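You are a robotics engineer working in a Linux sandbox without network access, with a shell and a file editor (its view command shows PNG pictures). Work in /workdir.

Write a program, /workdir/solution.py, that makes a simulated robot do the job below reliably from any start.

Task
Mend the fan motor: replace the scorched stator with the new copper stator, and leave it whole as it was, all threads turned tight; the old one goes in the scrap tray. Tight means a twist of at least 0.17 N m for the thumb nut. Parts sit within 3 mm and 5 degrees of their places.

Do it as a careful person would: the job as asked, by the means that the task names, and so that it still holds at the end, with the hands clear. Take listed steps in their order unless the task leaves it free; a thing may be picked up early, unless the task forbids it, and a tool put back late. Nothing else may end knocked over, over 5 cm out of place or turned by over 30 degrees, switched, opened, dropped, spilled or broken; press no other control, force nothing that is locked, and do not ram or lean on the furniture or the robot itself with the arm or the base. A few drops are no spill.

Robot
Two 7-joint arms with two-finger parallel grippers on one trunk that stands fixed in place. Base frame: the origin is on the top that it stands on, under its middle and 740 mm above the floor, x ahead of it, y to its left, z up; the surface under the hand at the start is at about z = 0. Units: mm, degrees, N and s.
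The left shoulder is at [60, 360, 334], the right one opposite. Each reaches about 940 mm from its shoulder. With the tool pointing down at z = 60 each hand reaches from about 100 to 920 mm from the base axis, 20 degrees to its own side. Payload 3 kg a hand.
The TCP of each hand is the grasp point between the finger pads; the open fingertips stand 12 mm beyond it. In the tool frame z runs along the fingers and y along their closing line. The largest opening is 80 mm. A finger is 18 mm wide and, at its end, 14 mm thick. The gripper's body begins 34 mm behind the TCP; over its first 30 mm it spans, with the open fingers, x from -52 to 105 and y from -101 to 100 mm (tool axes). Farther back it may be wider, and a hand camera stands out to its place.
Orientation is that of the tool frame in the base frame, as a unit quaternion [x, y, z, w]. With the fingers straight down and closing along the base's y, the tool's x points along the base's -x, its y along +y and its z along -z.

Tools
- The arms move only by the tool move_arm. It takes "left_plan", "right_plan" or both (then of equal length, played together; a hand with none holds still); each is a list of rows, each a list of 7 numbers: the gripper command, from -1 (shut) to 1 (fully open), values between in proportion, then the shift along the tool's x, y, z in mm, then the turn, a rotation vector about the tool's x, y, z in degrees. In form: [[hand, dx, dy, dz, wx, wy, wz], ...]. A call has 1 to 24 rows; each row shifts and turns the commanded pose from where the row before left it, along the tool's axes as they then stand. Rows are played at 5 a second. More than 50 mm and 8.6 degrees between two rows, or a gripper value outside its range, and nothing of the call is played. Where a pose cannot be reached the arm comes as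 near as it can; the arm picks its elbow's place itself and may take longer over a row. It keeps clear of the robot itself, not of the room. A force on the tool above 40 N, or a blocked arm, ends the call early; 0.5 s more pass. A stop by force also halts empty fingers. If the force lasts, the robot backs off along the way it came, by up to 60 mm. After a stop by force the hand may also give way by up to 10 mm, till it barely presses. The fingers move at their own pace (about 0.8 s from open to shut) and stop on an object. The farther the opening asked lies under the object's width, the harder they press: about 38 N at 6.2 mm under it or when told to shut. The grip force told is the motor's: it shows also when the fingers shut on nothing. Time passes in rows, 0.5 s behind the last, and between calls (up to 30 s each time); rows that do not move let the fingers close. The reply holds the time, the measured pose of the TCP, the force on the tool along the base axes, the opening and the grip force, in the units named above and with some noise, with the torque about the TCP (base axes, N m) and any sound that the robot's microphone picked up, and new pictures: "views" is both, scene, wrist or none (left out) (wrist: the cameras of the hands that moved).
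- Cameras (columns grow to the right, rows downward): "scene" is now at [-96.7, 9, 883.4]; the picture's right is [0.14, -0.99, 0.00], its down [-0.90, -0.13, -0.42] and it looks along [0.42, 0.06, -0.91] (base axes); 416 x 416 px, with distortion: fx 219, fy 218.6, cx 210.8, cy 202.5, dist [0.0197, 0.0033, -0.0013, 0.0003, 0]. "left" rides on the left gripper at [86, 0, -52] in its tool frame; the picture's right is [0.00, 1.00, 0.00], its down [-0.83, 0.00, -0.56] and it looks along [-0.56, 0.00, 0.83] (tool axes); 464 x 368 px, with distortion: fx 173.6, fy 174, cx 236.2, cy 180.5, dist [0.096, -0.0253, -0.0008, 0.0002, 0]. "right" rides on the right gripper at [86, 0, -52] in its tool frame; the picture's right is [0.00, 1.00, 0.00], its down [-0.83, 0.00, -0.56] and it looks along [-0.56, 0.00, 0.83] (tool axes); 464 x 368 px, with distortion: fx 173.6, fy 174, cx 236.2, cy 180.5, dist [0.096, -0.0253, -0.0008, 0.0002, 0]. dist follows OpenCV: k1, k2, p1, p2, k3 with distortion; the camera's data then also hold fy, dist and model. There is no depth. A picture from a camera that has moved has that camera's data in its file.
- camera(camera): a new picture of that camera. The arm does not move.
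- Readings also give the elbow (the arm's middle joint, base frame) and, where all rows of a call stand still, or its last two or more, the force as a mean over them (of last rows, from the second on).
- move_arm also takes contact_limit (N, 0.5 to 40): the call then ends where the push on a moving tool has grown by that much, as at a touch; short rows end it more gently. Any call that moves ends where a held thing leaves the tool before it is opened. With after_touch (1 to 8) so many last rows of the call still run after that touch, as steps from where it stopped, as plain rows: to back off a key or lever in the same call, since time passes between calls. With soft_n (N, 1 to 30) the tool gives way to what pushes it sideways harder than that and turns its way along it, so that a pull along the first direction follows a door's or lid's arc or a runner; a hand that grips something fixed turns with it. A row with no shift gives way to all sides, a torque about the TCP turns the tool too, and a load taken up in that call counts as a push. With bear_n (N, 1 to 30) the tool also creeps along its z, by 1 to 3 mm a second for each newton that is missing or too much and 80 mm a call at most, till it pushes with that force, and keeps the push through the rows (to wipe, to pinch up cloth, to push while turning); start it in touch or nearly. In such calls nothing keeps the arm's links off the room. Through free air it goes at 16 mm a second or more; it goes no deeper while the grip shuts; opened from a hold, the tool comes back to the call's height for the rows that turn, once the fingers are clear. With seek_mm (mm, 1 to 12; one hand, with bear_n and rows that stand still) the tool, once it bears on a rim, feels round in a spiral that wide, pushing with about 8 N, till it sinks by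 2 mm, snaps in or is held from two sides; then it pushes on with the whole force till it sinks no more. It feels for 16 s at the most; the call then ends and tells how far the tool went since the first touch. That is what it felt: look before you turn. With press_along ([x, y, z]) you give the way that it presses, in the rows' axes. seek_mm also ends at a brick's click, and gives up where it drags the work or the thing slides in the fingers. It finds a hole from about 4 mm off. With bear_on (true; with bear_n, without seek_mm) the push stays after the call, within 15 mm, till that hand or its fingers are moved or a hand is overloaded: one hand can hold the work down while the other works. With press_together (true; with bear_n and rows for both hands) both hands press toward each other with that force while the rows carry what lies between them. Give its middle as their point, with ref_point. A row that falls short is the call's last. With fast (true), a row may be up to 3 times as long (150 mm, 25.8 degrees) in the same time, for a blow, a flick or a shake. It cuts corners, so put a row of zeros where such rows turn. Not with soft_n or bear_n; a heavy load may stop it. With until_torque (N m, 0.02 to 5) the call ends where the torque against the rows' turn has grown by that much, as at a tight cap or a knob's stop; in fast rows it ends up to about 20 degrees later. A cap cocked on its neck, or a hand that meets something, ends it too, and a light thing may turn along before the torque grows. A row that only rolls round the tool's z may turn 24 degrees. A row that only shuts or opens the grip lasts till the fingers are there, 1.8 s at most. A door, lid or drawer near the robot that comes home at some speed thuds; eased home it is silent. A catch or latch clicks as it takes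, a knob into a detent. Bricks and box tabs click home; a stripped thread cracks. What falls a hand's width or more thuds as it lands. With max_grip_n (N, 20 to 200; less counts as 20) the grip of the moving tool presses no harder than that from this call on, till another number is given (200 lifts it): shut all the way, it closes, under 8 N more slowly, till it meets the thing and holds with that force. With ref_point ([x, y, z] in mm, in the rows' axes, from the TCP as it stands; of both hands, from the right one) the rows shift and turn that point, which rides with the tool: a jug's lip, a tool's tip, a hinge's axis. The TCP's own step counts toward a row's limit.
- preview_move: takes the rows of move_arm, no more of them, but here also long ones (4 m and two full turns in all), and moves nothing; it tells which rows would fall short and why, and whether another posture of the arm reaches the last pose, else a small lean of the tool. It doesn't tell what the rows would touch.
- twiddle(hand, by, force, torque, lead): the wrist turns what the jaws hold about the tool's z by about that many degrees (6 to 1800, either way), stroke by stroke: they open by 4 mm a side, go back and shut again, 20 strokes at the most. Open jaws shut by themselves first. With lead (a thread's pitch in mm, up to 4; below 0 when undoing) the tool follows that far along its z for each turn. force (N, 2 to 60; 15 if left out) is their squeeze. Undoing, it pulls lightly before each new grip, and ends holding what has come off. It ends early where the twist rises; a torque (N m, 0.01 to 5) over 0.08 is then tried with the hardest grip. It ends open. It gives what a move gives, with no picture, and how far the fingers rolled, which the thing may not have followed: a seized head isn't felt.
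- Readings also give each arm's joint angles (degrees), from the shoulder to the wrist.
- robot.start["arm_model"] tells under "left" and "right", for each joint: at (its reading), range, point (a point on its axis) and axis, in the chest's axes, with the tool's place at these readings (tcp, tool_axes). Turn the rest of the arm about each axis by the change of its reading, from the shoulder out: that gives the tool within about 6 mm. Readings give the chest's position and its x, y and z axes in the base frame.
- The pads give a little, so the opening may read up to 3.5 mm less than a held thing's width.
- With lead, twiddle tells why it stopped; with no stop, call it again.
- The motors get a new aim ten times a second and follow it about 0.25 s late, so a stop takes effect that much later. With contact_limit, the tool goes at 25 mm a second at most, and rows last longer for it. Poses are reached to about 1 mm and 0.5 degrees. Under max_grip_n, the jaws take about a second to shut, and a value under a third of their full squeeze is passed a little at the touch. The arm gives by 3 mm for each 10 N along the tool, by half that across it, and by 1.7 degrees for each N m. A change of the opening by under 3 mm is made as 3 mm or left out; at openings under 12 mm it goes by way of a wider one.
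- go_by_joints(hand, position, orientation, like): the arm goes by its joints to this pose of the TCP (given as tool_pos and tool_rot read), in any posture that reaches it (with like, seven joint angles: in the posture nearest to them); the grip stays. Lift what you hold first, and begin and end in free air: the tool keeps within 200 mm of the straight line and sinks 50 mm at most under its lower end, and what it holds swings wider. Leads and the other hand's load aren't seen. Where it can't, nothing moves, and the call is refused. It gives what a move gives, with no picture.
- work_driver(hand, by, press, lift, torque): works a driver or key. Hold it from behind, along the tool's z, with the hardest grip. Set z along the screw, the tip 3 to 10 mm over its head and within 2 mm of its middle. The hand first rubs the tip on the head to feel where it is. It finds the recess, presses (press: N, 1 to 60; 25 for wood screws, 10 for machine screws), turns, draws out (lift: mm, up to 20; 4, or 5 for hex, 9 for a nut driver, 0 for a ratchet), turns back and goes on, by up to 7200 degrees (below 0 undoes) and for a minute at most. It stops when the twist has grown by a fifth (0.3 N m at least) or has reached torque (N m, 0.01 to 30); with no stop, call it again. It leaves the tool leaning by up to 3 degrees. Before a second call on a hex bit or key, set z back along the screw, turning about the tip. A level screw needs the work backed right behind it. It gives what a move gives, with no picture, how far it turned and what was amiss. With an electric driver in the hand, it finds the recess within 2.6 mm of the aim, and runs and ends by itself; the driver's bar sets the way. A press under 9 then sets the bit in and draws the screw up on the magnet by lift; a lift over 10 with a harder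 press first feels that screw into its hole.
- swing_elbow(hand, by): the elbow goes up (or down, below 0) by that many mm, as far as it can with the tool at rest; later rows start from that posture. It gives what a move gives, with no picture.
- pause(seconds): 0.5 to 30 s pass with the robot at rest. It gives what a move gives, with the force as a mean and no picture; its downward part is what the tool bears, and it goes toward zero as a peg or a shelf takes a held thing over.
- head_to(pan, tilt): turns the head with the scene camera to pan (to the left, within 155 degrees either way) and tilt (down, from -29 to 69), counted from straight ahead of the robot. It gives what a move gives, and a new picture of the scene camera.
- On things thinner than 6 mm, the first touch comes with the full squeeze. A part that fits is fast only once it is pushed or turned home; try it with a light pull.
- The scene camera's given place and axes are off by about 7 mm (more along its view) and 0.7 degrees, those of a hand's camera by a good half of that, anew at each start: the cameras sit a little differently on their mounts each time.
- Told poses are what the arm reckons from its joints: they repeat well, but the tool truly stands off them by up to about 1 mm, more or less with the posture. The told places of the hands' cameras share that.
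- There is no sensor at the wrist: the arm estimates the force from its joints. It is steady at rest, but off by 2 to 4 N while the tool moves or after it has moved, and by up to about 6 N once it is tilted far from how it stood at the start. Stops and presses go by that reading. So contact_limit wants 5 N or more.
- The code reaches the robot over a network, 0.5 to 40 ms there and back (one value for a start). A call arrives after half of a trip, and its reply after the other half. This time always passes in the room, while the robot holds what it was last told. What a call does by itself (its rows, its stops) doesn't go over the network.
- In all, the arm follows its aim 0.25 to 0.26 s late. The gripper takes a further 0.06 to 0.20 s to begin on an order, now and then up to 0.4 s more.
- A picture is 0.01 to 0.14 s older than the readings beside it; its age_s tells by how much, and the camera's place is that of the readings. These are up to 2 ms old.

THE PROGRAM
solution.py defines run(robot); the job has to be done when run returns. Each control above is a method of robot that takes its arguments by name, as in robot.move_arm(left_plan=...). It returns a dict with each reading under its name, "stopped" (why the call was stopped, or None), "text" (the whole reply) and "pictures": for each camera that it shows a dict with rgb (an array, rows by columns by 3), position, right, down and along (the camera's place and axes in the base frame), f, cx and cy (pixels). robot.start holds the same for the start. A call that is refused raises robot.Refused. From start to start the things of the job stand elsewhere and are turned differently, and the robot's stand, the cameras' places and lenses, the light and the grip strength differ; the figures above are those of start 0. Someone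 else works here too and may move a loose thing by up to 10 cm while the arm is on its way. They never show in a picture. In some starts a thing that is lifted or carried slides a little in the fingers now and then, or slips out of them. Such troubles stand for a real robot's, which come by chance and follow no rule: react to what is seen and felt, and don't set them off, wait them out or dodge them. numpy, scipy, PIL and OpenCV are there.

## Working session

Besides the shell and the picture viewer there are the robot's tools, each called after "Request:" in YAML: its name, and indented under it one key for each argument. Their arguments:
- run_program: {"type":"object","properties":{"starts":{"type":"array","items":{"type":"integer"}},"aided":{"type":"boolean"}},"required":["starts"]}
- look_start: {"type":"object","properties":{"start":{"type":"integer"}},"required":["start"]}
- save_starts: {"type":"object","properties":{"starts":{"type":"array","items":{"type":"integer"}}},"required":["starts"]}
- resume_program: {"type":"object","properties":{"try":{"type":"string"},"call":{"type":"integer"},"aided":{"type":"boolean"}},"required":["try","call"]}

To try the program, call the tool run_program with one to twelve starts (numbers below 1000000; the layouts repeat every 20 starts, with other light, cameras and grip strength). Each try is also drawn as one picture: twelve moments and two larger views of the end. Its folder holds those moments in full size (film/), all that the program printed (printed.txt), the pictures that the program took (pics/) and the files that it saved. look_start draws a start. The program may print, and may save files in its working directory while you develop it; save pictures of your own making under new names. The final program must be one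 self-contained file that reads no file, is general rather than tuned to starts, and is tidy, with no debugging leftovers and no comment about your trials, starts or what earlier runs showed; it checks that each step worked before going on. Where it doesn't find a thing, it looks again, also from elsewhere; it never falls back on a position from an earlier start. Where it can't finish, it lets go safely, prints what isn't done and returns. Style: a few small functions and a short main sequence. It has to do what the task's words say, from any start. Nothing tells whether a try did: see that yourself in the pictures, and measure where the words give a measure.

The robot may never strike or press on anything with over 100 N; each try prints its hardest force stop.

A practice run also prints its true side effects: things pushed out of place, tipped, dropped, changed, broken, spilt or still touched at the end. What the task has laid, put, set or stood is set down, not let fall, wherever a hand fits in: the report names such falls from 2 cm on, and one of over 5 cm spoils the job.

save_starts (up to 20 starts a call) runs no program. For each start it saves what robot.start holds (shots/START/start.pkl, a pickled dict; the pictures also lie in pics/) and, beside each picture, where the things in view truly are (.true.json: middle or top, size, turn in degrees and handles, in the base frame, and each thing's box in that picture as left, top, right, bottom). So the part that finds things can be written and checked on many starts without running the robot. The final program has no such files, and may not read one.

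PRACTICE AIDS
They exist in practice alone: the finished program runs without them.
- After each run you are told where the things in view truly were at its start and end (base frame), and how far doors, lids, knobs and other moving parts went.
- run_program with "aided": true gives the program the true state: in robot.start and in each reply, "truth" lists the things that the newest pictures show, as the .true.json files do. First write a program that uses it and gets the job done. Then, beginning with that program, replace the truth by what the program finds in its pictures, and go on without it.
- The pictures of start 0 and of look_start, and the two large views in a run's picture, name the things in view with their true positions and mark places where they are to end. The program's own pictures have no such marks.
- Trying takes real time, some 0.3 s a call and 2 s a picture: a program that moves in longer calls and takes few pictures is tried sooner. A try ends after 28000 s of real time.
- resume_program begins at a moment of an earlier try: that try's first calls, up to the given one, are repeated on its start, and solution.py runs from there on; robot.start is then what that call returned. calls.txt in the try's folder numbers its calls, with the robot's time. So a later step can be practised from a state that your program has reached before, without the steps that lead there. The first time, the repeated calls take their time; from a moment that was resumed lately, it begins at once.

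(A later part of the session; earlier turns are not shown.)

```bash
cd /workdir && cat src/b_vision.py
```

```text
# ------------------------------------------------------------------ seeing

Sighting = namedtuple("Sighting", "view points pixels normals weights")
STANDING = (20, 20, 0.7, 0.01, 0.01, 20)  # how far a thing on the table may be off: shifts, then turns
LOOSE = (20, 20, 6, 1, 1, 20)
SEATED = (0.5, 0.5, 0.5, 0.5, 0.5, 0.5)
MOUNT = (3, 3, 6, 0.5, 0.5, 0.5)
FIXED = (1e-4,) * 6
CELL = 4.0
TABLE = np.moveaxis(np.mgrid[-80:720:CELL, -700:700:CELL, :1], 0, -1)[:, :, 0]
# The least and the most hue, saturation and brightness, with the table taken as a grey of brightness 1.
COLOURS = {"blue": ((190, 0.17, 0.3), (225, 1, 2)), "brass": ((36, 0.33, 0.3), (60, 1, 4)),
           "copper": ((5, 0.17, 0.3), (27, 1, 4)), "tan": ((27, 0.28, 0.7), (44, 0.65, 4)),
           "red": ((-15, 0.4, 0.5), (5, 1, 4)), "grey": ((-60, 0, 0), (300, 0.25, 9)),
           "cream": ((25, 0.06, 0.85), (75, 0.25, 9)), "black": ((-60, 0, 0), (300, 1, 0.5))}


def cells(points):
    index = np.round((points[..., :2] - TABLE[0, 0, :2]) / CELL).astype(int)
    return tuple(np.moveaxis(np.clip(index, 0, np.subtract(TABLE.shape[:2], 1)), -1, 0))


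def relief(points):
    """How high points reach over each of the table's cells."""
    heights = np.zeros(TABLE.shape[:2], np.float32)
    np.maximum.at(heights, cells(points), points[:, 2])
    return heights


def sample(image, pixels, how=cv2.INTER_LINEAR):
    flat = pixels.reshape(-1, 2).astype(np.float32)
    values = cv2.remap(image, np.resize(flat, (len(flat) // 1024 + 1, 1024, 2)), None, how)
    return values.reshape(-1, *image.shape[2:])[:len(flat)].reshape(*pixels.shape[:-1], *image.shape[2:])


class View:
    """A picture with its camera; mount is how the camera truly sits, seen from where it is said to be."""

    def __init__(self, picture, mount=np.eye(4)):
        self.rgb = cv2.GaussianBlur(picture["rgb"].astype(np.float32), (0, 0), 0.6)
        self.told = rigid(picture["position"], np.c_[picture["right"], picture["down"], picture["along"]])
        self.mount = mount
        self.focal = np.array([picture["f"], picture.get("fy", picture["f"])])
        self.middle = np.array([picture["cx"], picture["cy"]])
        self.dist = picture.get("dist", np.zeros(5))
        self.free = np.pad(np.ones(np.subtract(self.rgb.shape[:2], 8), np.uint8), 4)
        self.depth = np.full(self.free.shape, 1e5, np.float32)
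        r, g, b = np.moveaxis(self.rgb, 2, 0)
        tones = np.dstack([(r + g + b) / 3, r - b, (r + b) / 2 - g])
        level = cv2.GaussianBlur(tones[..., 0], (0, 0), 4)[..., None] + 25
        self.du, self.dv = (cv2.Scharr(tones, -1, k, 1 - k) / 32 / level for k in (1, 0))
        uu, vv, uv = (self.du ** 2).sum(2), (self.dv ** 2).sum(2), (self.du * self.dv).sum(2)
        faint = max(0.015 ** 2, 4 * np.median(uu + vv))
        self.grain = np.dstack([uu - vv, 2 * uv]) / (uu + vv + faint)[..., None]

    @property
    def eye(self):
        return (self.told @ self.mount)[:3, 3]

    def project(self, points, mount_step=np.zeros(6)):
        seen = apply(inv(self.told @ self.mount @ nudge(mount_step)), points)
        x, y = np.moveaxis(seen[..., :2] / np.maximum(seen[..., 2:], 1.0), -1, 0)
        k1, k2, p1, p2, k3 = self.dist
        rr = np.minimum(x * x + y * y, 3.0)
        scale = 1 + rr * (k1 + rr * (k2 + rr * k3))
        u = x * scale + 2 * p1 * x * y + p2 * (rr + 2 * x * x)
        v = y * scale + 2 * p2 * x * y + p1 * (rr + 2 * y * y)
        return np.clip(np.stack([u, v], -1) * self.focal + self.middle, -9999, 9999)

    def hide(self, shape, pose, margin=2):
        for prism in (prism for prism in shape if prism.sort != "hole"):
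            rim = outline(prism, 5.0)[0]
            corners = np.vstack([np.c_[rim, np.full(len(rim), z)] for z in (prism.z0, prism.z1)])
            hull = cv2.convexHull(np.round(self.project(apply(pose, corners))).astype(np.int32))
            cv2.fillConvexPoly(self.free, hull, 0)
            cv2.polylines(self.free, [hull], True, 0, 2 * margin + 1)

    def hide_thing(self, thing, margin=2):
        for member in thing.members():
            self.hide(member.kind.shape, member.pose, margin)

    def spots(self, points):
        return tuple(np.clip(np.round(self.project(points)[:, ::-1]).astype(int), 0, np.subtract(self.free.shape, 1)).T)

    def in_sight(self, points):
        return norm(points - self.eye, axis=-1) < self.depth[self.spots(points)] + 6

    def account_for(self, things, sought):
        """Notes what the known things hide, and masks their edges; all of those that might pass for what is sought."""
        points = np.vstack([thing.skin(1.2) for thing in things])
        np.minimum.at(self.depth, self.spots(points), norm(points - self.eye, axis=1))
        self.depth = cv2.erode(self.depth, np.ones((3, 3))) * self.free
        for thing in things:
            self.free[self.spots(apply(thing.pose, self.expect(thing, thing.pose, 1.0)[0]))] = 0
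            for member in thing.members():
                if member.kind is LEAFLET or member.kind.colour == sought.kind.colour:
                    self.hide(member.kind.shape, member.pose, 1)
        self.free = cv2.erode(self.free, np.ones((3, 3)))

    @cached_property
    def colours(self):
        """Hue, saturation and brightness of each pixel, with the table taken as a grey of brightness 1."""
        table = self.spots(TABLE[norm(TABLE - (260, 0, 0), axis=-1) < 330])
        bare = self.rgb[table][self.free[table] > 0]
        colours = cv2.cvtColor(self.rgb / (np.median(bare, axis=0) if len(bare) else np.float32(100)), cv2.COLOR_RGB2HSV)
        colours[..., 0] = wrap(colours[..., 0] - 120) + 120
        return colours

    def coloured(self, name):
        return cv2.inRange(self.colours, *np.float64(COLOURS[name])) // 255

    def from_above(self, mask, height):
        """Which of the table's cells show a mask of the picture, at a height over the table."""
        return sample(np.uint8(mask & self.free), self.project(TABLE + (0, 0, height)), cv2.INTER_NEAREST)

    def pixel_size(self, pose):
        return norm(self.eye - pose[:3, 3]) / self.focal[0]

    def expect(self, thing, pose, spacing):
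        """A thing's edge points (in its own frame), their pixels, and the edges' normals in the picture."""
        points, ways = thing.seen_edges(apply(inv(pose), self.eye), max(2.0, spacing * self.pixel_size(pose)))
        points, ways = (lines[self.in_sight(apply(pose, points))] for lines in (points, ways))
        pixels = self.project(apply(pose, points))
        along = self.project(apply(pose, points + 0.1 * ways)) - pixels
        return points, pixels, along[:, ::-1] * (1, -1) / np.maximum(norm(along, axis=1, keepdims=True), 1e-9)

    def agreement(self, pixels, normals):
        """From 0 to 1: how well the picture has edges that run as expected."""
        doubled = np.c_[normals[:, 0] ** 2 - normals[:, 1] ** 2, 2 * normals[:, 0] * normals[:, 1]]
        free = sample(self.free, pixels, cv2.INTER_NEAREST)
        total = ((sample(self.grain, pixels) * doubled).sum(-1) * free).sum(-1)
        return total / np.maximum(free.sum(-1), max(0.4 * len(normals), 1))

    def fit(self, thing, pose):
        return self.agreement(*self.expect(thing, pose, 2.0)[1:])

    def sighting(self, thing, pose, reach):
        """For each edge point, the best edge in the picture within reach pixels."""
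        points, pixels, normals = self.expect(thing, pose, 2.0)
        steps = np.arange(-reach - 0.5, reach + 0.6, 0.5)
        line = pixels[:, None] + steps[:, None] * normals[:, None]
        slopes = [sample(slope, line, cv2.INTER_CUBIC) for slope in (self.du, self.dv)]
        strength = norm(slopes[0] * normals[:, None, :1] + slopes[1] * normals[:, None, 1:], axis=-1)
        peak = (strength[:, 1:-1] >= strength[:, :-2]) & (strength[:, 1:-1] > strength[:, 2:])
        best = 1 + (peak * np.sqrt(strength[:, 1:-1]) * np.exp(-0.5 * (steps[1:-1] / reach) ** 2)).argmax(1)
        before, top, after = (strength[np.arange(len(best)), best + k] for k in (-1, 0, 1))
        shift = steps[best] + np.clip(0.25 * (after - before) / np.maximum(2 * top - before - after, 1e-9), -1, 1)
        weights = peak.any(1) * top ** 2 / (top ** 2 + 0.04 ** 2) * sample(self.free, pixels, cv2.INTER_NEAREST)
        return Sighting(self, points, pixels + shift[:, None] * normals, normals, weights * 40 / max(weights.sum(), 40))


def solve(sightings, pose, pivot, slack, mount_slack=FIXED, tolerance=0.4):
    """The pose, moved about a pivot, and the step of the camera's mount that explain the sightings best."""
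    def moved(steps):
        return pivot @ nudge(steps[:6]) @ inv(pivot) @ pose

    def misses(steps):
        return np.concatenate([((s.view.project(apply(moved(steps), s.points), steps[6:]) - s.pixels)
                                * s.normals).sum(1) for s in sightings])

    steps, prior = np.zeros(12), (0.4 / np.r_[slack, mount_slack]) ** 2
    miss = misses(steps)
    slope = np.array([misses(0.01 * unit) - miss for unit in np.eye(12)]).T / 0.01
    for width in tolerance * np.array([30, 10, 3, 1.5, 1, 1, 1]):
        weights = np.concatenate([s.weights for s in sightings]) / (1 + (miss / width) ** 2)
        weighed = slope.T * weights
        steps = steps - np.linalg.solve(weighed @ slope + np.diag(prior), weighed @ miss + prior * steps)
        miss = misses(steps)
    return moved(steps), steps[6:]


def refine(views, thing, start, slack=STANDING, pivot=None):
    """The pose near start at which a thing's edges fit the pictures, and how well they fit."""
    pivot, pose = frame(*start[:3, 3]) if pivot is None else pivot, start
    if not thing.kind.period and abs(start[2, 2]) > 0.95:
        slack = (*slack[:5], 0.01)
    for reach in (3.0, 2.0, 1.2):
        pose = solve([view.sighting(thing, pose, reach) for view in views], start, pivot, slack, FIXED, 0.3 * reach)[0]
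    return pose, np.mean([view.fit(thing, pose) for view in views])


def search(view, thing, guess, reach, spread):
    """The pose that fits best within reach (along x, y and z) of the guess and a spread of yaw to either side."""
    step = 1.5 * view.pixel_size(guess)
    shifts = step * np.mgrid[tuple(slice(-int(far / step), int(far / step) + 1) for far in reach)].reshape(3, -1).T
    yaw_step = np.degrees(1.5 * step / thing.radius)
    count, best = int(spread / yaw_step + 0.5), (-1.0, guess)
    for yaw in yaw_step * np.arange(-count, count + 1):
        pose = spun(guess, yaw)
        points, _, normals = view.expect(thing, pose, 4.0)
        scores = view.agreement(view.project(apply(pose, points) + shifts[:, None]), normals)
        if scores.max() > best[0]:
            best = scores.max(), frame(*shifts[scores.argmax()]) @ pose
    return best[1]


def kernel(radius):
    return cv2.getStructuringElement(cv2.MORPH_ELLIPSE, (2 * int(radius / CELL + 0.5) + 1,) * 2)


def patches(view, thing, top):
    """The middles of the patches that have a thing's colour and about its size."""
    mask = view.from_above(view.coloured(thing.kind.colour), 20.0 if thing.kind is BASE else top / 2)
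    mask = cv2.morphologyEx(mask, cv2.MORPH_CLOSE, kernel(min(0.4 * thing.radius, 25)))
    _, _, stats, middles = cv2.connectedComponentsWithStats(mask)
    share = stats[:, cv2.CC_STAT_AREA] * CELL ** 2 / thing.radius ** 2
    return [TABLE[0, 0] + (CELL * row, CELL * column, 0)
            for (column, row), size in zip(middles[1:], share[1:]) if 0.12 < size < 9]


def detect(view, thing, near):
    """The likeliest pose in which a picture shows a thing standing on the table by itself, if there is one."""
    rest = thing.grounded(frame(yaw=-90, roll=thing.kind.tilts[0]))
    reach, spread = 8 + min(0.6 * thing.radius, 70), 40 if thing.kind is LEAFLET else thing.kind.period / 2
    vivid, best = view.from_above(view.colours[..., 1] > 0.3, 10), (0.22, None)
    middles = patches(view, thing, apply(rest, skin(thing.kind.shape))[:, 2].max())
    for middle in sorted(middles, key=lambda middle: norm(middle[:2] - near))[:6]:
        pose, fit = refine([view], thing, search(view, thing, frame(*middle) @ rest, (reach, reach, 0), spread))
        around = np.abs(norm(TABLE[..., :2] - pose[:2, 3], axis=-1) - thing.radius - 25) < 12
        merit = fit - vivid[around].sum() / max(around.sum(), 1) - max(norm(pose[:2, 3] - near) - 150, 0) / 1200
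        best = max(best, (merit, pose), key=lambda entry: entry[0])
    return best[1]


# ------------------------------------------------------------------ seeing a part that lies anyhow

CHANCE = np.random.default_rng(0)
FLAT, ANYHOW = np.array([1, 1, 0.05, 0, 0, 1]), np.ones(6)  # the shifts and turns that a pose is free to make


@lru_cache(maxsize=None)
def aspects(shape):
    """Directions all round a shape, and for each the points and ways of 64 of the edges that are seen from there."""
    z = np.linspace(-0.993, 0.993, 150)
    sides = np.c_[np.sqrt(1 - z * z) * np.cos(2.4 * np.arange(150)), np.sqrt(1 - z * z) * np.sin(2.4 * np.arange(150)), z]
    seen = [np.hstack(Thing("", Kind(shape, None, 0)).seen_edges(middle_of(shape) + 200 * side, 2.0)) for side in sides]
    lines = np.array([lines[CHANCE.permutation(np.linspace(0, len(lines) - 1, 64).astype(int))] for lines in seen])
    return sides, lines[..., :3], lines[..., 3:]


def traces(view, kind, blur):
    """A picture's unexplained edges, blurred and weighed by their nearness to a part's colour, and its depth."""
    reach = 29 if kind is STATOR else 5
    weights = view.free * (0.3 + 0.7 * cv2.dilate(view.coloured(kind.colour), np.ones((reach, reach))))
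    return np.dstack([cv2.GaussianBlur(view.grain * np.float32(weights[..., None]), (0, 0), blur), view.depth])


def likeness(views, fields, shape, poses, count):
    """For each of many poses, how well so many of a shape's edges agree with the traces in the pictures."""
    (sides, points, ways), total, seen = aspects(shape), 0, 0
    for view, field in zip(views, fields):
        eyes = np.einsum("nij,ni->nj", poses[:, :3, :3], view.eye - poses[:, :3, 3]) - middle_of(shape)
        side = (eyes @ sides.T).argmax(1)
        placed = apply(poses, points[side, :count])
        pixels = view.project(placed)
        du, dv = np.moveaxis(view.project(apply(poses, points[side, :count] + ways[side, :count])) - pixels, -1, 0)
        cos, sin, depth = np.moveaxis(sample(field, pixels, cv2.INTER_NEAREST), -1, 0)
        in_sight = norm(placed - view.eye, axis=-1) < depth + 6
        total += (in_sight * (cos * (dv * dv - du * du) - sin * 2 * du * dv) / (du * du + dv * dv + 1e-9)).sum(1)
        seen += in_sight.sum(1)
    return total / np.maximum(seen, 0.7 * count * len(views))


def tumbles(kind, heights, near, spread, anyhow, count=8000):
    """Poses in which a part may have come down on the heights: at one of its tilts, or anyhow."""
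    lowest = np.cos(np.radians(min(180, kind.tilts[-1] + 25)))
    tilts = np.degrees(np.arccos(CHANCE.uniform(lowest, 1, count))) if anyhow else CHANCE.choice(kind.tilts, count)
    angles = np.c_[CHANCE.uniform(0, 360, count), tilts, anyhow * CHANCE.uniform(0, 360, count)]
    poses = rigid(np.c_[CHANCE.normal(near, spread, (count, 2)), np.zeros(count)],
                  Rotation.from_euler("ZXZ", angles, degrees=True).as_matrix()) @ frame(*-middle_of(kind.shape))
    points = apply(poses, CHANCE.choice(skin(kind.shape), 120))
    poses[:, 2, 3] += (heights[cells(points)] - points[..., 2]).max(1)
    return poses


def climb(views, kind, batches, freedom):
    """Takes the likeliest poses of each batch and improves them by small chance steps; returns the best."""
    fields = [traces(view, kind, 2.5) for view in views]
    poses = np.vstack([batch[np.argsort(-likeness(views, fields, kind.shape, batch, 20))[:100]] for batch in batches])
    lever = np.r_[1, 1, 1, [85 / norm(skin(kind.shape) - middle_of(kind.shape), axis=1).max()] * 3]
    for blur, stride in zip(np.geomspace(2.8, 0.6, 10), np.geomspace(4, 0.5, 10)):
        brood = 8 if len(poses) > 500 else 24
        steps = CHANCE.normal(0, stride, (len(poses) * brood, 6)) * CHANCE.random((len(poses) * brood, 1))
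        steps[::brood] = 0
        poses = np.repeat(poses, brood, axis=0)
        pivots = rigid(apply(poses, middle_of(kind.shape)[None])[:, 0], np.tile(np.eye(3), (len(poses), 1, 1)))
        poses = pivots @ nudge(steps * freedom * lever) @ inv(pivots) @ poses
        fields = [traces(view, kind, blur) for view in views]
        scores = likeness(views, fields, kind.shape, poses, 32 if brood == 8 else 64).reshape(-1, brood)
        best = np.argsort(-scores.max(1))[:int(0.6 * len(scores)) + 1]
        poses = poses[best * brood + scores.argmax(1)[best]]
    return poses[0]


def locate(views, part, heights, near, spread, seats):
    """A fallen part's likeliest host and pose, and how well that fits. Table and seats are believed more readily."""
    flat = climb(views, part.kind, (tumbles(part.kind, 0 * heights, near, spread, False) for _ in range(20)), FLAT)
    anyhow = climb(views, part.kind, (tumbles(part.kind, heights, near, 0.7 * spread, True) for _ in range(30)), ANYHOW)
    poses = [refine(views, part, anyhow, (3, 3, 3, 6, 6, 6))[0], refine(views, part, part.grounded(flat))[0],
             *(refine(views, part, host.pose @ seat, SEATED)[0] for host, seat in seats)]
    fits = likeness(views, [traces(view, part.kind, 0.6) for view in views], part.kind.shape, np.array(poses), 64)
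    best = np.argmax(fits + [0, 0.04, *(0.08 for _ in seats)])
    return (*(seats[best - 2] if best > 1 else (None, poses[best])), fits[best])
```

```bash
cd /workdir && cat src/c_hand.py
```

```text
# ------------------------------------------------------------------ the hands

TURN_OVER = np.diag([-1.0, 1.0, -1.0, 1.0])  # from a hand's frame to the robot's tool frame, and back
PALM = (Prism(62, 202, 15, 34, 110), Prism(24, 70, 2, 44, 110, 40), Prism(76, 50, 3, 34, 80, -67))
WRIST = (disc(100, 110, 165), disc(240, 165, 260))
PALM_ROW = 318  # from this row on, a hand's picture shows its own body
NEAREST, FARTHEST = 295.0, 810.0  # where an upright hand works well, counted from its shoulder
ACROSS = 200.0  # and how near it may come to the other shoulder
ROLL = 145.0  # how far a wrist may roll to either side
LEAN = 62.0  # and how far a hand may lean
TOUCH = 7.0


def fingers(opening):
    half = round(opening / 2)
    return tuple(prism for side in (-1, 1) for prism in (Prism(18, 15, 1, -12, 6, 0, side * (half + 7.5)),
                                                         Prism(22, 28, 1, 6, 34, 0, side * (half + 19))))


def leans(stances):
    return np.abs(np.array(stances)[..., 4:]).max() > 12


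def kinship(stances, other):
    return np.exp(-norm((stances - other) / (60, 60, 300, 30, 15, 15), axis=-1) ** 2)


def body(stances):
    """The hand behind its fingers; with the wrist, if it leans in any of the stances."""
    return PALM + WRIST if leans(stances) else PALM


def ground_gap(pose, opening):
    """How far a hand can sink till its fingers touch the table or its body comes close to it."""
    return min(skin(shape, 9.0).dot(pose[2, :3]).min() + pose[2, 3] - margin
               for shape, margin in ((fingers(opening), 0), (PALM + WRIST, 5)))


class Hand:
    """One arm: where it is, what it holds, and its plain moves."""

    def __init__(self, robot, side):
        self.robot, self.side, self.sign = robot, side, 1 if side == "left" else -1
        self.shoulder = np.array([60.0, 360.0 * self.sign])
        self.mount, self.calibrated, self.barred = np.eye(4), False, []
        self.riders, self.hold, self.seen = [], None, None
        self.read(robot.start)
        self.aim, self.jaws = self.stance, 80.0

    def read(self, reply):
        self.joints, self.opening = reply[self.side + "_joint angles"], reply[self.side + "_opening"]
        self.torque = reply[self.side + "_wrist_torque"][2]
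        axes = Rotation.from_quat(reply[self.side + "_tool_rot"]).as_matrix()
        self.pose = rigid(reply[self.side + "_tool_pos"], axes) @ TURN_OVER
        self.stance = as_stance(self.pose, self.bearing(self.pose[:3, 3]) + self.sign * self.joints[6])
        return reply

    def bearing(self, place):
        return np.degrees(np.arctan2(place[1] - self.shoulder[1], place[0] - self.shoulder[0]))

    def easy_yaw(self, place):
        """The yaw at which the wrist is in the middle of its range."""
        return self.bearing(place) - 45 * self.sign

    def ease(self, places):
        """How far places lie inside the hand's working range (below 0: outside)."""
        distance = norm(places[..., :2] - self.shoulder, axis=-1)
        across = norm(places[..., :2] - self.shoulder * (1, -1), axis=-1)
        return np.min([distance - NEAREST, FARTHEST - distance, across - ACROSS], axis=0)

    def doubt(self, stances):
        """How much stances are like those that the arm has failed to reach."""
        return sum(kinship(stances, other) for other in self.barred)

    def reaches(self, stance):
        """Whether the arm, once above a stance and turned to its yaw, can get down into it."""
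        above = np.r_[stance[:2], max(self.aim[2], 150.0), stance[3], 0, 0]
        poses = [frame(*stance) @ TURN_OVER for stance in (self.aim, above, raised(stance, 50), stance)]
        plan = [[self.jaws / 40 - 1, *as_step(inv(before) @ after).tolist()] for before, after in zip(poses, poses[1:])]
        text = self.robot.preview_move(**{self.side + "_plan": plan})["text"]
        return "fall short" not in text or "fall short: row 1 (" in text

    def skin(self, opening, stances):
        """Points all over the hand and its load."""
        held = [apply(part.local, skin(part.kind.shape)) for part in self.riders]
        return np.vstack([skin(body(stances), 9.0), skin(fingers(opening), 5.0), *held])

    def play(self, rows, aim, **options):
        """Plays rows that end at aim, and makes sure that what was held is still there."""
        plan = [[self.jaws / 40 - 1, *map(float, row)] for row in rows]
        reply = self.read(self.robot.move_arm(**{self.side + "_plan": plan}, **options))
        if reply["stopped"] or "bear_n" in options or np.abs(self.stance - aim).max() > 5:
            self.aim = self.stance
        else:  # the arm sticks a little about its aim, so a reading in free air counts only in part
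            self.aim = aim + 0.25 * (self.stance - aim) * bool(self.jaws or self.riders)
        for part in self.riders:
            if self.jaws == 0 and self.opening < self.hold.width - 4.5:
                part.lose()
                self.grip(min(self.hold.width + 16.0, 80.0))
                self.go(raised(self.aim, 35), step=12.0)
                raise Setback(f"the {part.name} slipped out of the fingers")
        return reply

    def go(self, *stances, step=45.0, **options):
        """Goes straight from stance to stance; tells whether a touch or twist that was asked for ended it."""
        path = [self.aim]
        for stance in stances:
            change = stance - path[-1]
            only_rolls = norm(change[:3]) < 3 and np.abs(change[4:]).max() < 1
            count = int(max(norm(change[:3]) / step, norm(change[3:]) / (24 if only_rolls else 8))) + 1
            path += list(np.linspace(path[-1], stance, count + 1)[1:])
        poses = [frame(*stance) @ TURN_OVER for stance in path]
        rows = [as_step(inv(before) @ after) for before, after in zip(poses, poses[1:])]
        for first in range(0, len(rows), 24):
            stopped = self.play(rows[first:first + 24], path[min(first + 24, len(rows))], **options)["stopped"]
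            if stopped and ("contact_limit" in options or "until_torque" in options):
                return True
            if stopped:
                raise Setback(f"the {self.side} hand was stopped: {stopped}")
        if np.abs(self.stance - path[-1]).max() > 5 and "bear_n" not in options:
            self.barred.append(path[-1])
            raise OutOfReach(f"the {self.side} hand fell short of {path[-1].round()}")
        return False

    def feel(self, stance, step=2.0):
        """Goes gently towards a stance; tells whether something is in the way, felt twice over."""
        return all(self.go(stance, step=step, contact_limit=TOUCH) for _ in range(2))

    def grip(self, opening, **options):
        if opening != self.jaws:
            self.jaws = opening
            self.play([np.zeros(6)], self.aim, **options)

    def view(self):
        """A new picture of the hand's camera, with the hand's own parts masked."""
        view = View(self.play([np.zeros(6)], self.aim, views="wrist")["pictures"][self.side], self.mount)
        view.free[PALM_ROW:] = 0
        view.hide(fingers(self.opening), self.pose, 1)
        return view

    def plain_posture(self, stance):
        """The joint angles for an upright stance with the elbow straight above the forearm."""
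        out, up = norm(stance[:2] - self.shoulder) - 88, stance[2] - 127
        upper, fore, span = 326.6, 392.8, np.clip(np.hypot(out, up), 213, 715)
        lean = np.degrees(np.arctan2(out, up) - np.arccos((upper ** 2 + span ** 2 - fore ** 2) / (2 * upper * span)))
        bend = np.degrees(np.arccos((span ** 2 - upper ** 2 - fore ** 2) / (2 * upper * fore)))
        bearing = self.bearing(stance)
        return np.array([-self.sign * bearing, lean - 14.6, 0, bend + 26.7, 0, 167.9 - lean - bend,
                         self.sign * (stance[3] - bearing)])

    @property
    def twist(self):
        """How far the arm is from its plain posture; far from it, the force readings are poor."""
        return max(abs(self.joints[2]), abs(self.joints[4]))

    def swing(self, stance, shoulder=0.0):
        """Goes to a stance high in free air: by the joints into the plain posture, or with the shoulder turned."""
        orientation = Rotation.from_matrix((frame(*stance) @ TURN_OVER)[:3, :3]).as_quat().tolist()
        like = self.plain_posture(stance) + (shoulder, 0, -shoulder, 0, 0, 0, 0)
        try:
            self.read(self.robot.go_by_joints(hand=self.side, position=stance[:3].tolist(), orientation=orientation,
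                                              like=like.tolist()))
            self.aim = self.stance
        except self.robot.Refused:
            self.go(stance)
```

```bash
cd /workdir && cat src/d_bench.py
```

```text
# ------------------------------------------------------------------ the bench: what is where, and the ways round it

MIDDLE = np.array([270.0, 0.0])
MAST = (disc(116, 0, 55), Prism(152, 60, 8, 0, 110), Prism(112, 52, 15, 0, 460, -46))  # it turns with the head
SHOULDERS = (disc(200, 0, 460, 60, 360), disc(200, 0, 460, 60, -360))
TALL = 450.0  # a hand cannot pass over what is taller, and is parked when it is higher
CRUISE = 150.0  # at this height an empty hand passes over all the parts
HEAD_POSES = ((0, 65), (35, 62), (-35, 62), (15, 52), (-15, 52))
SEEN = 0.33  # the least agreement of edges at which a thing counts as seen


class Bench:
    def __init__(self, robot):
        self.robot, self.hands = robot, [Hand(robot, "right"), Hand(robot, "left")]
        self.leaflet, self.tray = Thing("leaflet", LEAFLET), Thing("scrap tray", TRAY)
        self.motor, self.block = Thing("motor", BASE), Thing("rotor block", BLOCK)
        self.new = Thing("new stator", STATOR)
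        self.old = Thing("scorched stator", SCORCHED, self.motor, frame(z=27))
        self.rotor = Thing("rotor", ROTOR, self.motor, frame(z=18))
        self.collar = Thing("collar", COLLAR, self.rotor, frame(z=59))
        self.bracket = Thing("bracket", BRACKET, self.motor, frame(z=58.3))
        self.nuts = [Thing("thumb nut", NUT, self.motor, frame(x, 0, NUT_SEAT)) for x in STUDS]
        self.parts = [self.new, self.old, self.rotor, self.collar, self.bracket, *self.nuts]
        self.things = [self.leaflet, self.tray, self.motor, self.block, *self.parts]
        self.clutter, self.pan, self.pushed = np.zeros((0, 3)), 0, {}

    @property
    def hand(self):
        """The hand that does the work at the motor."""
        return self.hands[0]

    def other(self, hand):
        return self.hands[hand is self.hand]

    def hand_for(self, place):
        return self.hands[int(self.hand.ease(place) < min(0, self.hands[1].ease(place)))]

    def seats(self, part):
        """The hosts, and the places on them, into which a part fits."""
        return {ROTOR.shape: [(self.motor, frame(z=18)), (self.block, frame(z=2))],
                COLLAR.shape: [(self.rotor, frame(z=z)) for z in range(59, 102, 3)],
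                STATOR.shape: [(self.motor, frame(z=27))], BRACKET.shape: [(self.motor, frame(z=58.5))],
                NUT.shape: [(self.motor, frame(x, 0, z)) for x in STUDS for z in np.linspace(NUT_SEAT, NUT_FREE, 4)],
                }.get(part.kind.shape, [])

    def standing(self, but=None):
        return [thing for thing in self.things if not (thing.host or thing.lost or thing is but)]

    def clouds(self, but=None):
        """Points all over the things and the robot's own body, each lot with how well its place is known."""
        return [(self.clutter, 1.0), (apply(frame(yaw=self.pan), skin(MAST)), 8.0), (skin(SHOULDERS), 8.0),
                *((thing.skin(), 1.5 if thing is self.motor else 1.0) for thing in self.standing(but))]

    def heights(self, margin=0, but=None):
        """How high all that reaches over the table's cells, widened by a margin."""
        return np.max([cv2.dilate(relief(points), kernel(margin / trust)) for points, trust in self.clouds(but)], axis=0)

    def view(self, hand, thing):
        """A hand's picture in which all that may stand before a thing is masked."""
        view = hand.view()
        for other in self.standing(thing) + hand.riders:
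            if other is not thing and norm(other.pose[:2, 3] - view.eye[:2]) < norm(thing.pose[:2, 3] - view.eye[:2]):
                view.hide_thing(other)
            elif other is not thing and other in hand.riders:
                view.hide_thing(other)
        return view


def least_height(heights, points, stance):
    """How high a hand must be over the place of a stance, and whether something too tall is in its way there."""
    placed = apply(frame(*stance), points)
    below = heights[cells(placed)]
    return stance[2] + 11 + (below * (below < TALL) - placed[:, 2]).max(), below.max() >= TALL


def clearances(bench, hand, stances, opening, but):
    """How much room a hand has to all sides at each of the stances, and on its last way there."""
    points = np.vstack([np.c_[points, np.full(len(points), trust)] for points, trust in bench.clouds(but)])
    points = points[norm(points[:, :3] - np.mean(stances, axis=0)[:3], axis=1) < 330]
    room = []
    for stance in stances:
        shape = [prism._replace(z1=prism.z1 + 25) for prism in fingers(opening) + body(stance)]
        local = apply(inv(frame(*stance)), points[:, :3])
        near = (local[:, 2] > -45) & (norm(local[:, :2], axis=1) < np.minimum(100 + 8 * np.abs(local[:, 2] + 10), 150))
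        room.append(np.min(gaps(shape, local[near]) * points[near, 3], initial=36))
    return np.maximum(room, 0)


def choose(bench, hand, poses, opening, but, costs=0):
    """Of the hand's poses that would do, the index and stance of the one with most room and least turning."""
    stances = np.array([as_stance(pose, hand.easy_yaw(pose[:3, 3])) for pose in poses])
    rolls = np.array([abs(stance[3] - hand.easy_yaw(stance)) for stance in stances])
    room = clearances(bench, hand, stances, opening, but)
    merit = -120 / (room + 1) - costs - 0.02 * np.abs(stances[:, 3] - hand.aim[3]) - 0.1 * np.maximum(rolls - 90, 0)
    merit[(room < 2.5) | (rolls > ROLL)] = -np.inf
    merit -= 60 * hand.doubt(stances)
    for _ in range(min(np.isfinite(merit).sum(), 60)):
        best = np.argmax(merit)
        if hand.reaches(stances[best]):
            return best, stances[best]
        merit -= 30 * kinship(stances, stances[best])
        merit[best] = -np.inf
    raise Setback(f"the {hand.side} hand has no room at {stances[0, :2].round()}")


def ready(hand):
    return np.r_[MIDDLE, 400.0, hand.easy_yaw(MIDDLE), 0, 0]


def ways(start, goal, slant):
    """Straight and bent ways between two stances, in short steps, that turn the hand evenly, late or early."""
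    middle, round_about = (start + goal)[:3] / 2, [90 * frame(yaw=slant + yaw)[:3, 0] for yaw in range(0, 360, 45)]
    places = [middle + (bend, 0, 0) for bend in (0, 70, 140)]
    if norm((goal - start)[:2]) > 50:
        places += [end[:3] + offset for end in (start, goal) for offset in round_about]
    for place in places:
        for share in (0.5, 0, 1) if np.abs(goal - start)[3:].max() > 20 else (0.5,):
            corner = np.r_[place, start[3:] + share * (goal - start)[3:]]
            legs = [np.linspace(a, b, 2 + int(max(norm((b - a)[:2]) / 14, np.abs(b - a)[3:].max() / 7)))
                    for a, b in ((start, corner), (corner, goal))]
            yield np.vstack([legs[0], legs[1][1:]])


def travel(bench, hand, goal):
    """Goes to a stance, keeping as low as the things on the way allow."""
    heights, points = np.maximum(bench.heights(12), 10), hand.skin(hand.jaws or hand.opening, [hand.aim, goal])
    floor, options = max(min(hand.aim[2], goal[2]), 0 if hand.riders else CRUISE), []
    for way in ways(hand.aim, goal, as_stance(bench.motor.pose)[3]):
        least, blocked = np.array([least_height(heights, points, stance) for stance in way]).T
        way[:, 2] = maximum_filter1d(np.maximum(least, floor), 3)
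        cramped = hand.ease(way).min() < min(hand.ease(way[[0, -1]]).min(), 0) - 5
        options.append((len(way) + (way[:, 2] - floor).sum() / 20 + 100 * cramped + 200 * blocked.sum(), way))
    way = min(options, key=lambda option: option[0])[1]
    if way[0, 2] > hand.aim[2] + 2:
        hand.go(way[0], step=20.0)
    hand.go(*way[1:], goal, step=25.0)
    if hand.twist > (55 if hand.riders else 25) and not leans(goal):
        hand.go(np.r_[goal[:2], max(way[-1, 2], 210.0), goal[3:]], step=35.0)
        hand.swing(hand.aim)
        hand.go(goal, step=35.0)


def stand_back(hand):
    """Swings a raised hand up and out to its own side, with the shoulder's narrow side towards the work."""
    place = np.array([468.0, 469.0 * hand.sign, 744.0])
    hand.swing(np.r_[place, hand.easy_yaw(place), 0, 0], shoulder=75.0)


def park(bench, hand):
    if hand.aim[2] < TALL:
        travel(bench, hand, ready(hand))
        stand_back(hand)


def free_spot(bench, radius, hands):
    """A place on the table, with room all round, that the hands reach."""
    heights = bench.heights()
    low, high = (CELL * cv2.distanceTransform(np.uint8(heights < top), cv2.DIST_L2, 5) for top in (1, 45))
    ease = np.min([hand.ease(TABLE) for hand in hands], axis=0)
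    merit = (3 * np.minimum(low - radius, 40) + 1.5 * np.minimum(high, 120)
             + np.minimum(6 * ease, np.minimum(ease / 2 + 20, 70))
             - 0.25 * norm(TABLE[..., :2] - bench.motor.pose[:2, 3], axis=-1))
    merit[(TABLE[..., 0] < 90) | (TABLE[..., 0] > 500)] = -np.inf
    return frame(*TABLE[np.unravel_index(merit.argmax(), merit.shape)])


# ------------------------------------------------------------------ finding things

def head_view(bench, pan, tilt):
    bench.pan = pan
    return View(bench.robot.head_to(pan=pan, tilt=tilt)["pictures"]["scene"])


def face_away(bench):
    """Turns the head so that the plate at the mast's foot points away from the motor."""
    head_view(bench, -45 if bench.motor.pose[1, 3] > 0 else 45, 62)


def pick_out(view, thing, near, others=()):
    """Looks for a thing anywhere in a picture; tells whether it was seen."""
    for other in others:
        view.hide_thing(other, 0)
    pose = detect(view, thing, near)
    if pose is not None:
        thing.local = pose
    return pose is not None


def survey(bench):
    """Finds the things on the table with the head's camera, and notes what else stands there."""
    for hand in bench.hands:
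        hand.go(np.r_[hand.aim[:2], max(hand.aim[2], 400.0), hand.aim[3:]])
        stand_back(hand)
    missing = bench.standing()
    for pan, tilt in HEAD_POSES:
        view = head_view(bench, pan, tilt)
        for thing in bench.standing():
            if thing in missing and pick_out(view, thing, MIDDLE):
                missing.remove(thing)
            if thing not in missing:
                view.hide_thing(thing)
        if not missing:
            clutter = cv2.morphologyEx(view.from_above(view.colours[..., 1] > 0.35, 20.0), cv2.MORPH_OPEN, kernel(4))
            bench.clutter = np.vstack([TABLE[clutter > 0] + (0, 0, z) for z in (10, 25, 40)])
            bench.hands.sort(key=lambda hand: -min(hand.ease(t.pose[:3, 3]) for t in (bench.motor, bench.block)))
            return face_away(bench)
    raise Setback("I do not see the " + " or the ".join(thing.name for thing in missing))


def spot(view, thing, slack=STANDING):
    """Looks for a thing where it was and then round there; tells whether it was seen."""
    found = []
    for reach, spread in ((6, 2), (40, 1600 / thing.radius)):
        guess = search(view, thing, thing.grounded(thing.pose), (reach, reach, 0), min(spread, thing.kind.period / 2))
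        found.append(refine([view], thing, guess, slack))
        if found[-1][1] > 0.5 and norm((found[-1][0] - thing.pose)[:2, 3]) < 4:
            break
    pose, fit = max(found, key=lambda entry: entry[1])
    if fit > SEEN:
        thing.local = pose
    return fit > SEEN


def overlooks(bench, hand, place, wishes):
    """Those stances above a place (a roll from the easy yaw, and a shift in the hand's frame) that have room."""
    stances = [as_stance(frame(*place, hand.easy_yaw(place) + roll) @ frame(*shift), hand.easy_yaw(place))
               for roll, *shift in wishes]
    room = clearances(bench, hand, stances, hand.opening, None)
    return [stance for stance, margin in zip(stances, room) if margin >= 20 and hand.ease(stance) > -20]


def vantages(bench, hand, place, count):
    """Stances from which a hand's camera sees a place: one from right above, the others from all round."""
    wishes, chosen = list(product(range(-120, 121, 30), (-20, 50), (-60, 0, 60), (0,))), []
    stances = overlooks(bench, hand, np.r_[place[:2], np.clip(place[2] + 85, CRUISE, 190)], wishes)
    eyes = np.array([(frame(*stance) @ frame(-86))[:2, 3] - place[:2] for stance in stances])
    for _ in range(min(count, len(stances))):
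        apart = np.min([norm(eyes - eyes[k], axis=1) for k in chosen], axis=0) if chosen else 0
        chosen.append(np.argmax(apart - 0.7 * norm(eyes, axis=1) - 200 * hand.doubt(np.array(stances))))
    return sorted((stances[k] for k in set(chosen)), key=lambda stance: stance[3])


def tour(bench, hand, stances):
    """Brings a hand to one stance after the other, or as near as it gets."""
    for stance in stances:
        with suppress(OutOfReach):
            travel(bench, hand, stance)
        yield stance


def calibrate(bench, hand):
    """Learns how a hand's camera truly sits, from pictures of one thing taken from several sides."""
    wishes = ((-120, 0, 0, 50), (-60, 0, -50, 70), (0, 60, 0, 45), (60, 0, 50, 70), (120, 0, 0, 50))
    rounds = {thing: overlooks(bench, hand, np.r_[thing.middle[:2], max(thing.skin()[:, 2].max(), 90.0)], wishes)
              for thing in (bench.motor, bench.block, bench.tray)}
    thing, views, sightings = max(rounds, key=lambda thing: min(len(rounds[thing]), 4)), [], []
    for _ in tour(bench, hand, rounds[thing]):
        view = bench.view(hand, thing)
        if spot(view, thing, LOOSE):
            views.append(view)
            sightings.append(view.sighting(thing, thing.pose, 1.2))
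            thing.local = thing.grounded(frame(*as_stance(thing.pose)[:4]))
    if len(views) < 3:
        raise Setback(f"the {hand.side} hand's camera does not show the {thing.name} well")
    for _ in range(2):
        start = thing.grounded(thing.pose)
        thing.local, step = solve(sightings, start, frame(*start[:3, 3]), STANDING, MOUNT)
        hand.mount = hand.mount @ nudge(step)
        for view in views:
            view.mount = hand.mount
        sightings = [view.sighting(thing, refine([view], thing, thing.pose, LOOSE)[0], 1.2) for view in views]
    hand.calibrated = True


def hunt(bench, hand, thing):
    """Looks for a big thing that is not where it was: from above with the hand, then with the head."""
    near, others = thing.pose[:2, 3], bench.standing(thing)
    for _ in tour(bench, hand, vantages(bench, hand, np.r_[near, 90.0], 3)):
        if pick_out(hand.view(), thing, near, others + hand.riders):
            return
    park(bench, hand)
    found = any(pick_out(head_view(bench, *pose), thing, near, others) for pose in HEAD_POSES)
    face_away(bench)
    hand.swing(ready(hand))
    if not found:
        raise Setback(f"I do not find the {thing.name}")


def look_at(bench, hand, thing):
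    """Looks at a thing from where the hand is; tells whether it is still about where it was taken to be."""
    before = thing.pose
    if not spot(bench.view(hand, thing), thing):
        hand.feel(raised(hand.aim, 20), step=5.0)
        if thing in bench.parts:
            thing.lose()
            raise Setback(f"the {thing.name} is not where it was")
        hunt(bench, hand, thing)
        return False
    change = as_step(inv(before) @ thing.pose)
    return norm(change[:3]) < 6 and norm(change[3:]) < 5


def inspect(bench, hand, thing, height=0.0):
    for _ in tour(bench, hand, vantages(bench, hand, np.r_[thing.middle[:2], height], 1)):
        look_at(bench, hand, thing)


def employ(bench, hand):
    """Gets the other hand out of the way; a hand that is new to the work first has a close look at its things."""
    park(bench, bench.other(hand))
    if hand.aim[2] > TALL:
        hand.swing(ready(hand))
    if not hand.calibrated:
        calibrate(bench, hand)
        for thing in (bench.motor, bench.block, bench.new, bench.tray):
            if thing in bench.standing() and bench.hand_for(thing.middle) is hand:
                inspect(bench, hand, thing, thing.skin()[:, 2].max() - 30)
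    return hand


def look_round(bench, place, sought):
    """Pictures of a place from several sides, with all that is known accounted for."""
    hand, views = employ(bench, bench.hand_for(place)), []
    for _ in tour(bench, hand, vantages(bench, hand, place, 4)):
        views.append(hand.view())
        views[-1].account_for(bench.standing(), sought)
    return views


def find(bench, part):
    """Looks for a lost part, first about its last place and then all over the table, and closely where it may be."""
    last, seats = part.middle, bench.seats(part)
    places = sorted(product((110, 280, 450), range(-340, 341, 170), (20,)), key=lambda place: norm(last - place))
    for place in (*[bench.rotor.middle] * (part is bench.collar), last, *np.array(places, float)):
        views, host, local, surety = [], None, None, -1.0
        for spread in (70, 25):
            if not views or norm((part.middle - place)[:2]) > 30:
                views += look_round(bench, part.middle if views else place, part)
            if len(views) > 1:
                near = (place if local is None else part.middle)[:2]
                host, local, fit = locate(views, part, cv2.erode(bench.heights(), np.ones((2, 2))), near, spread, seats)
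                part.local = host.pose @ local if host else local
                surety = fit - (SEEN if host or part.kind.colour == "grey" else 0.5)
            if surety < -0.08:
                break
        if surety > 0:
            part.lost = False
            return part.rest_on(host, local)
    part.local = frame(*last)
    raise Setback(f"I do not find the {part.name}")
```

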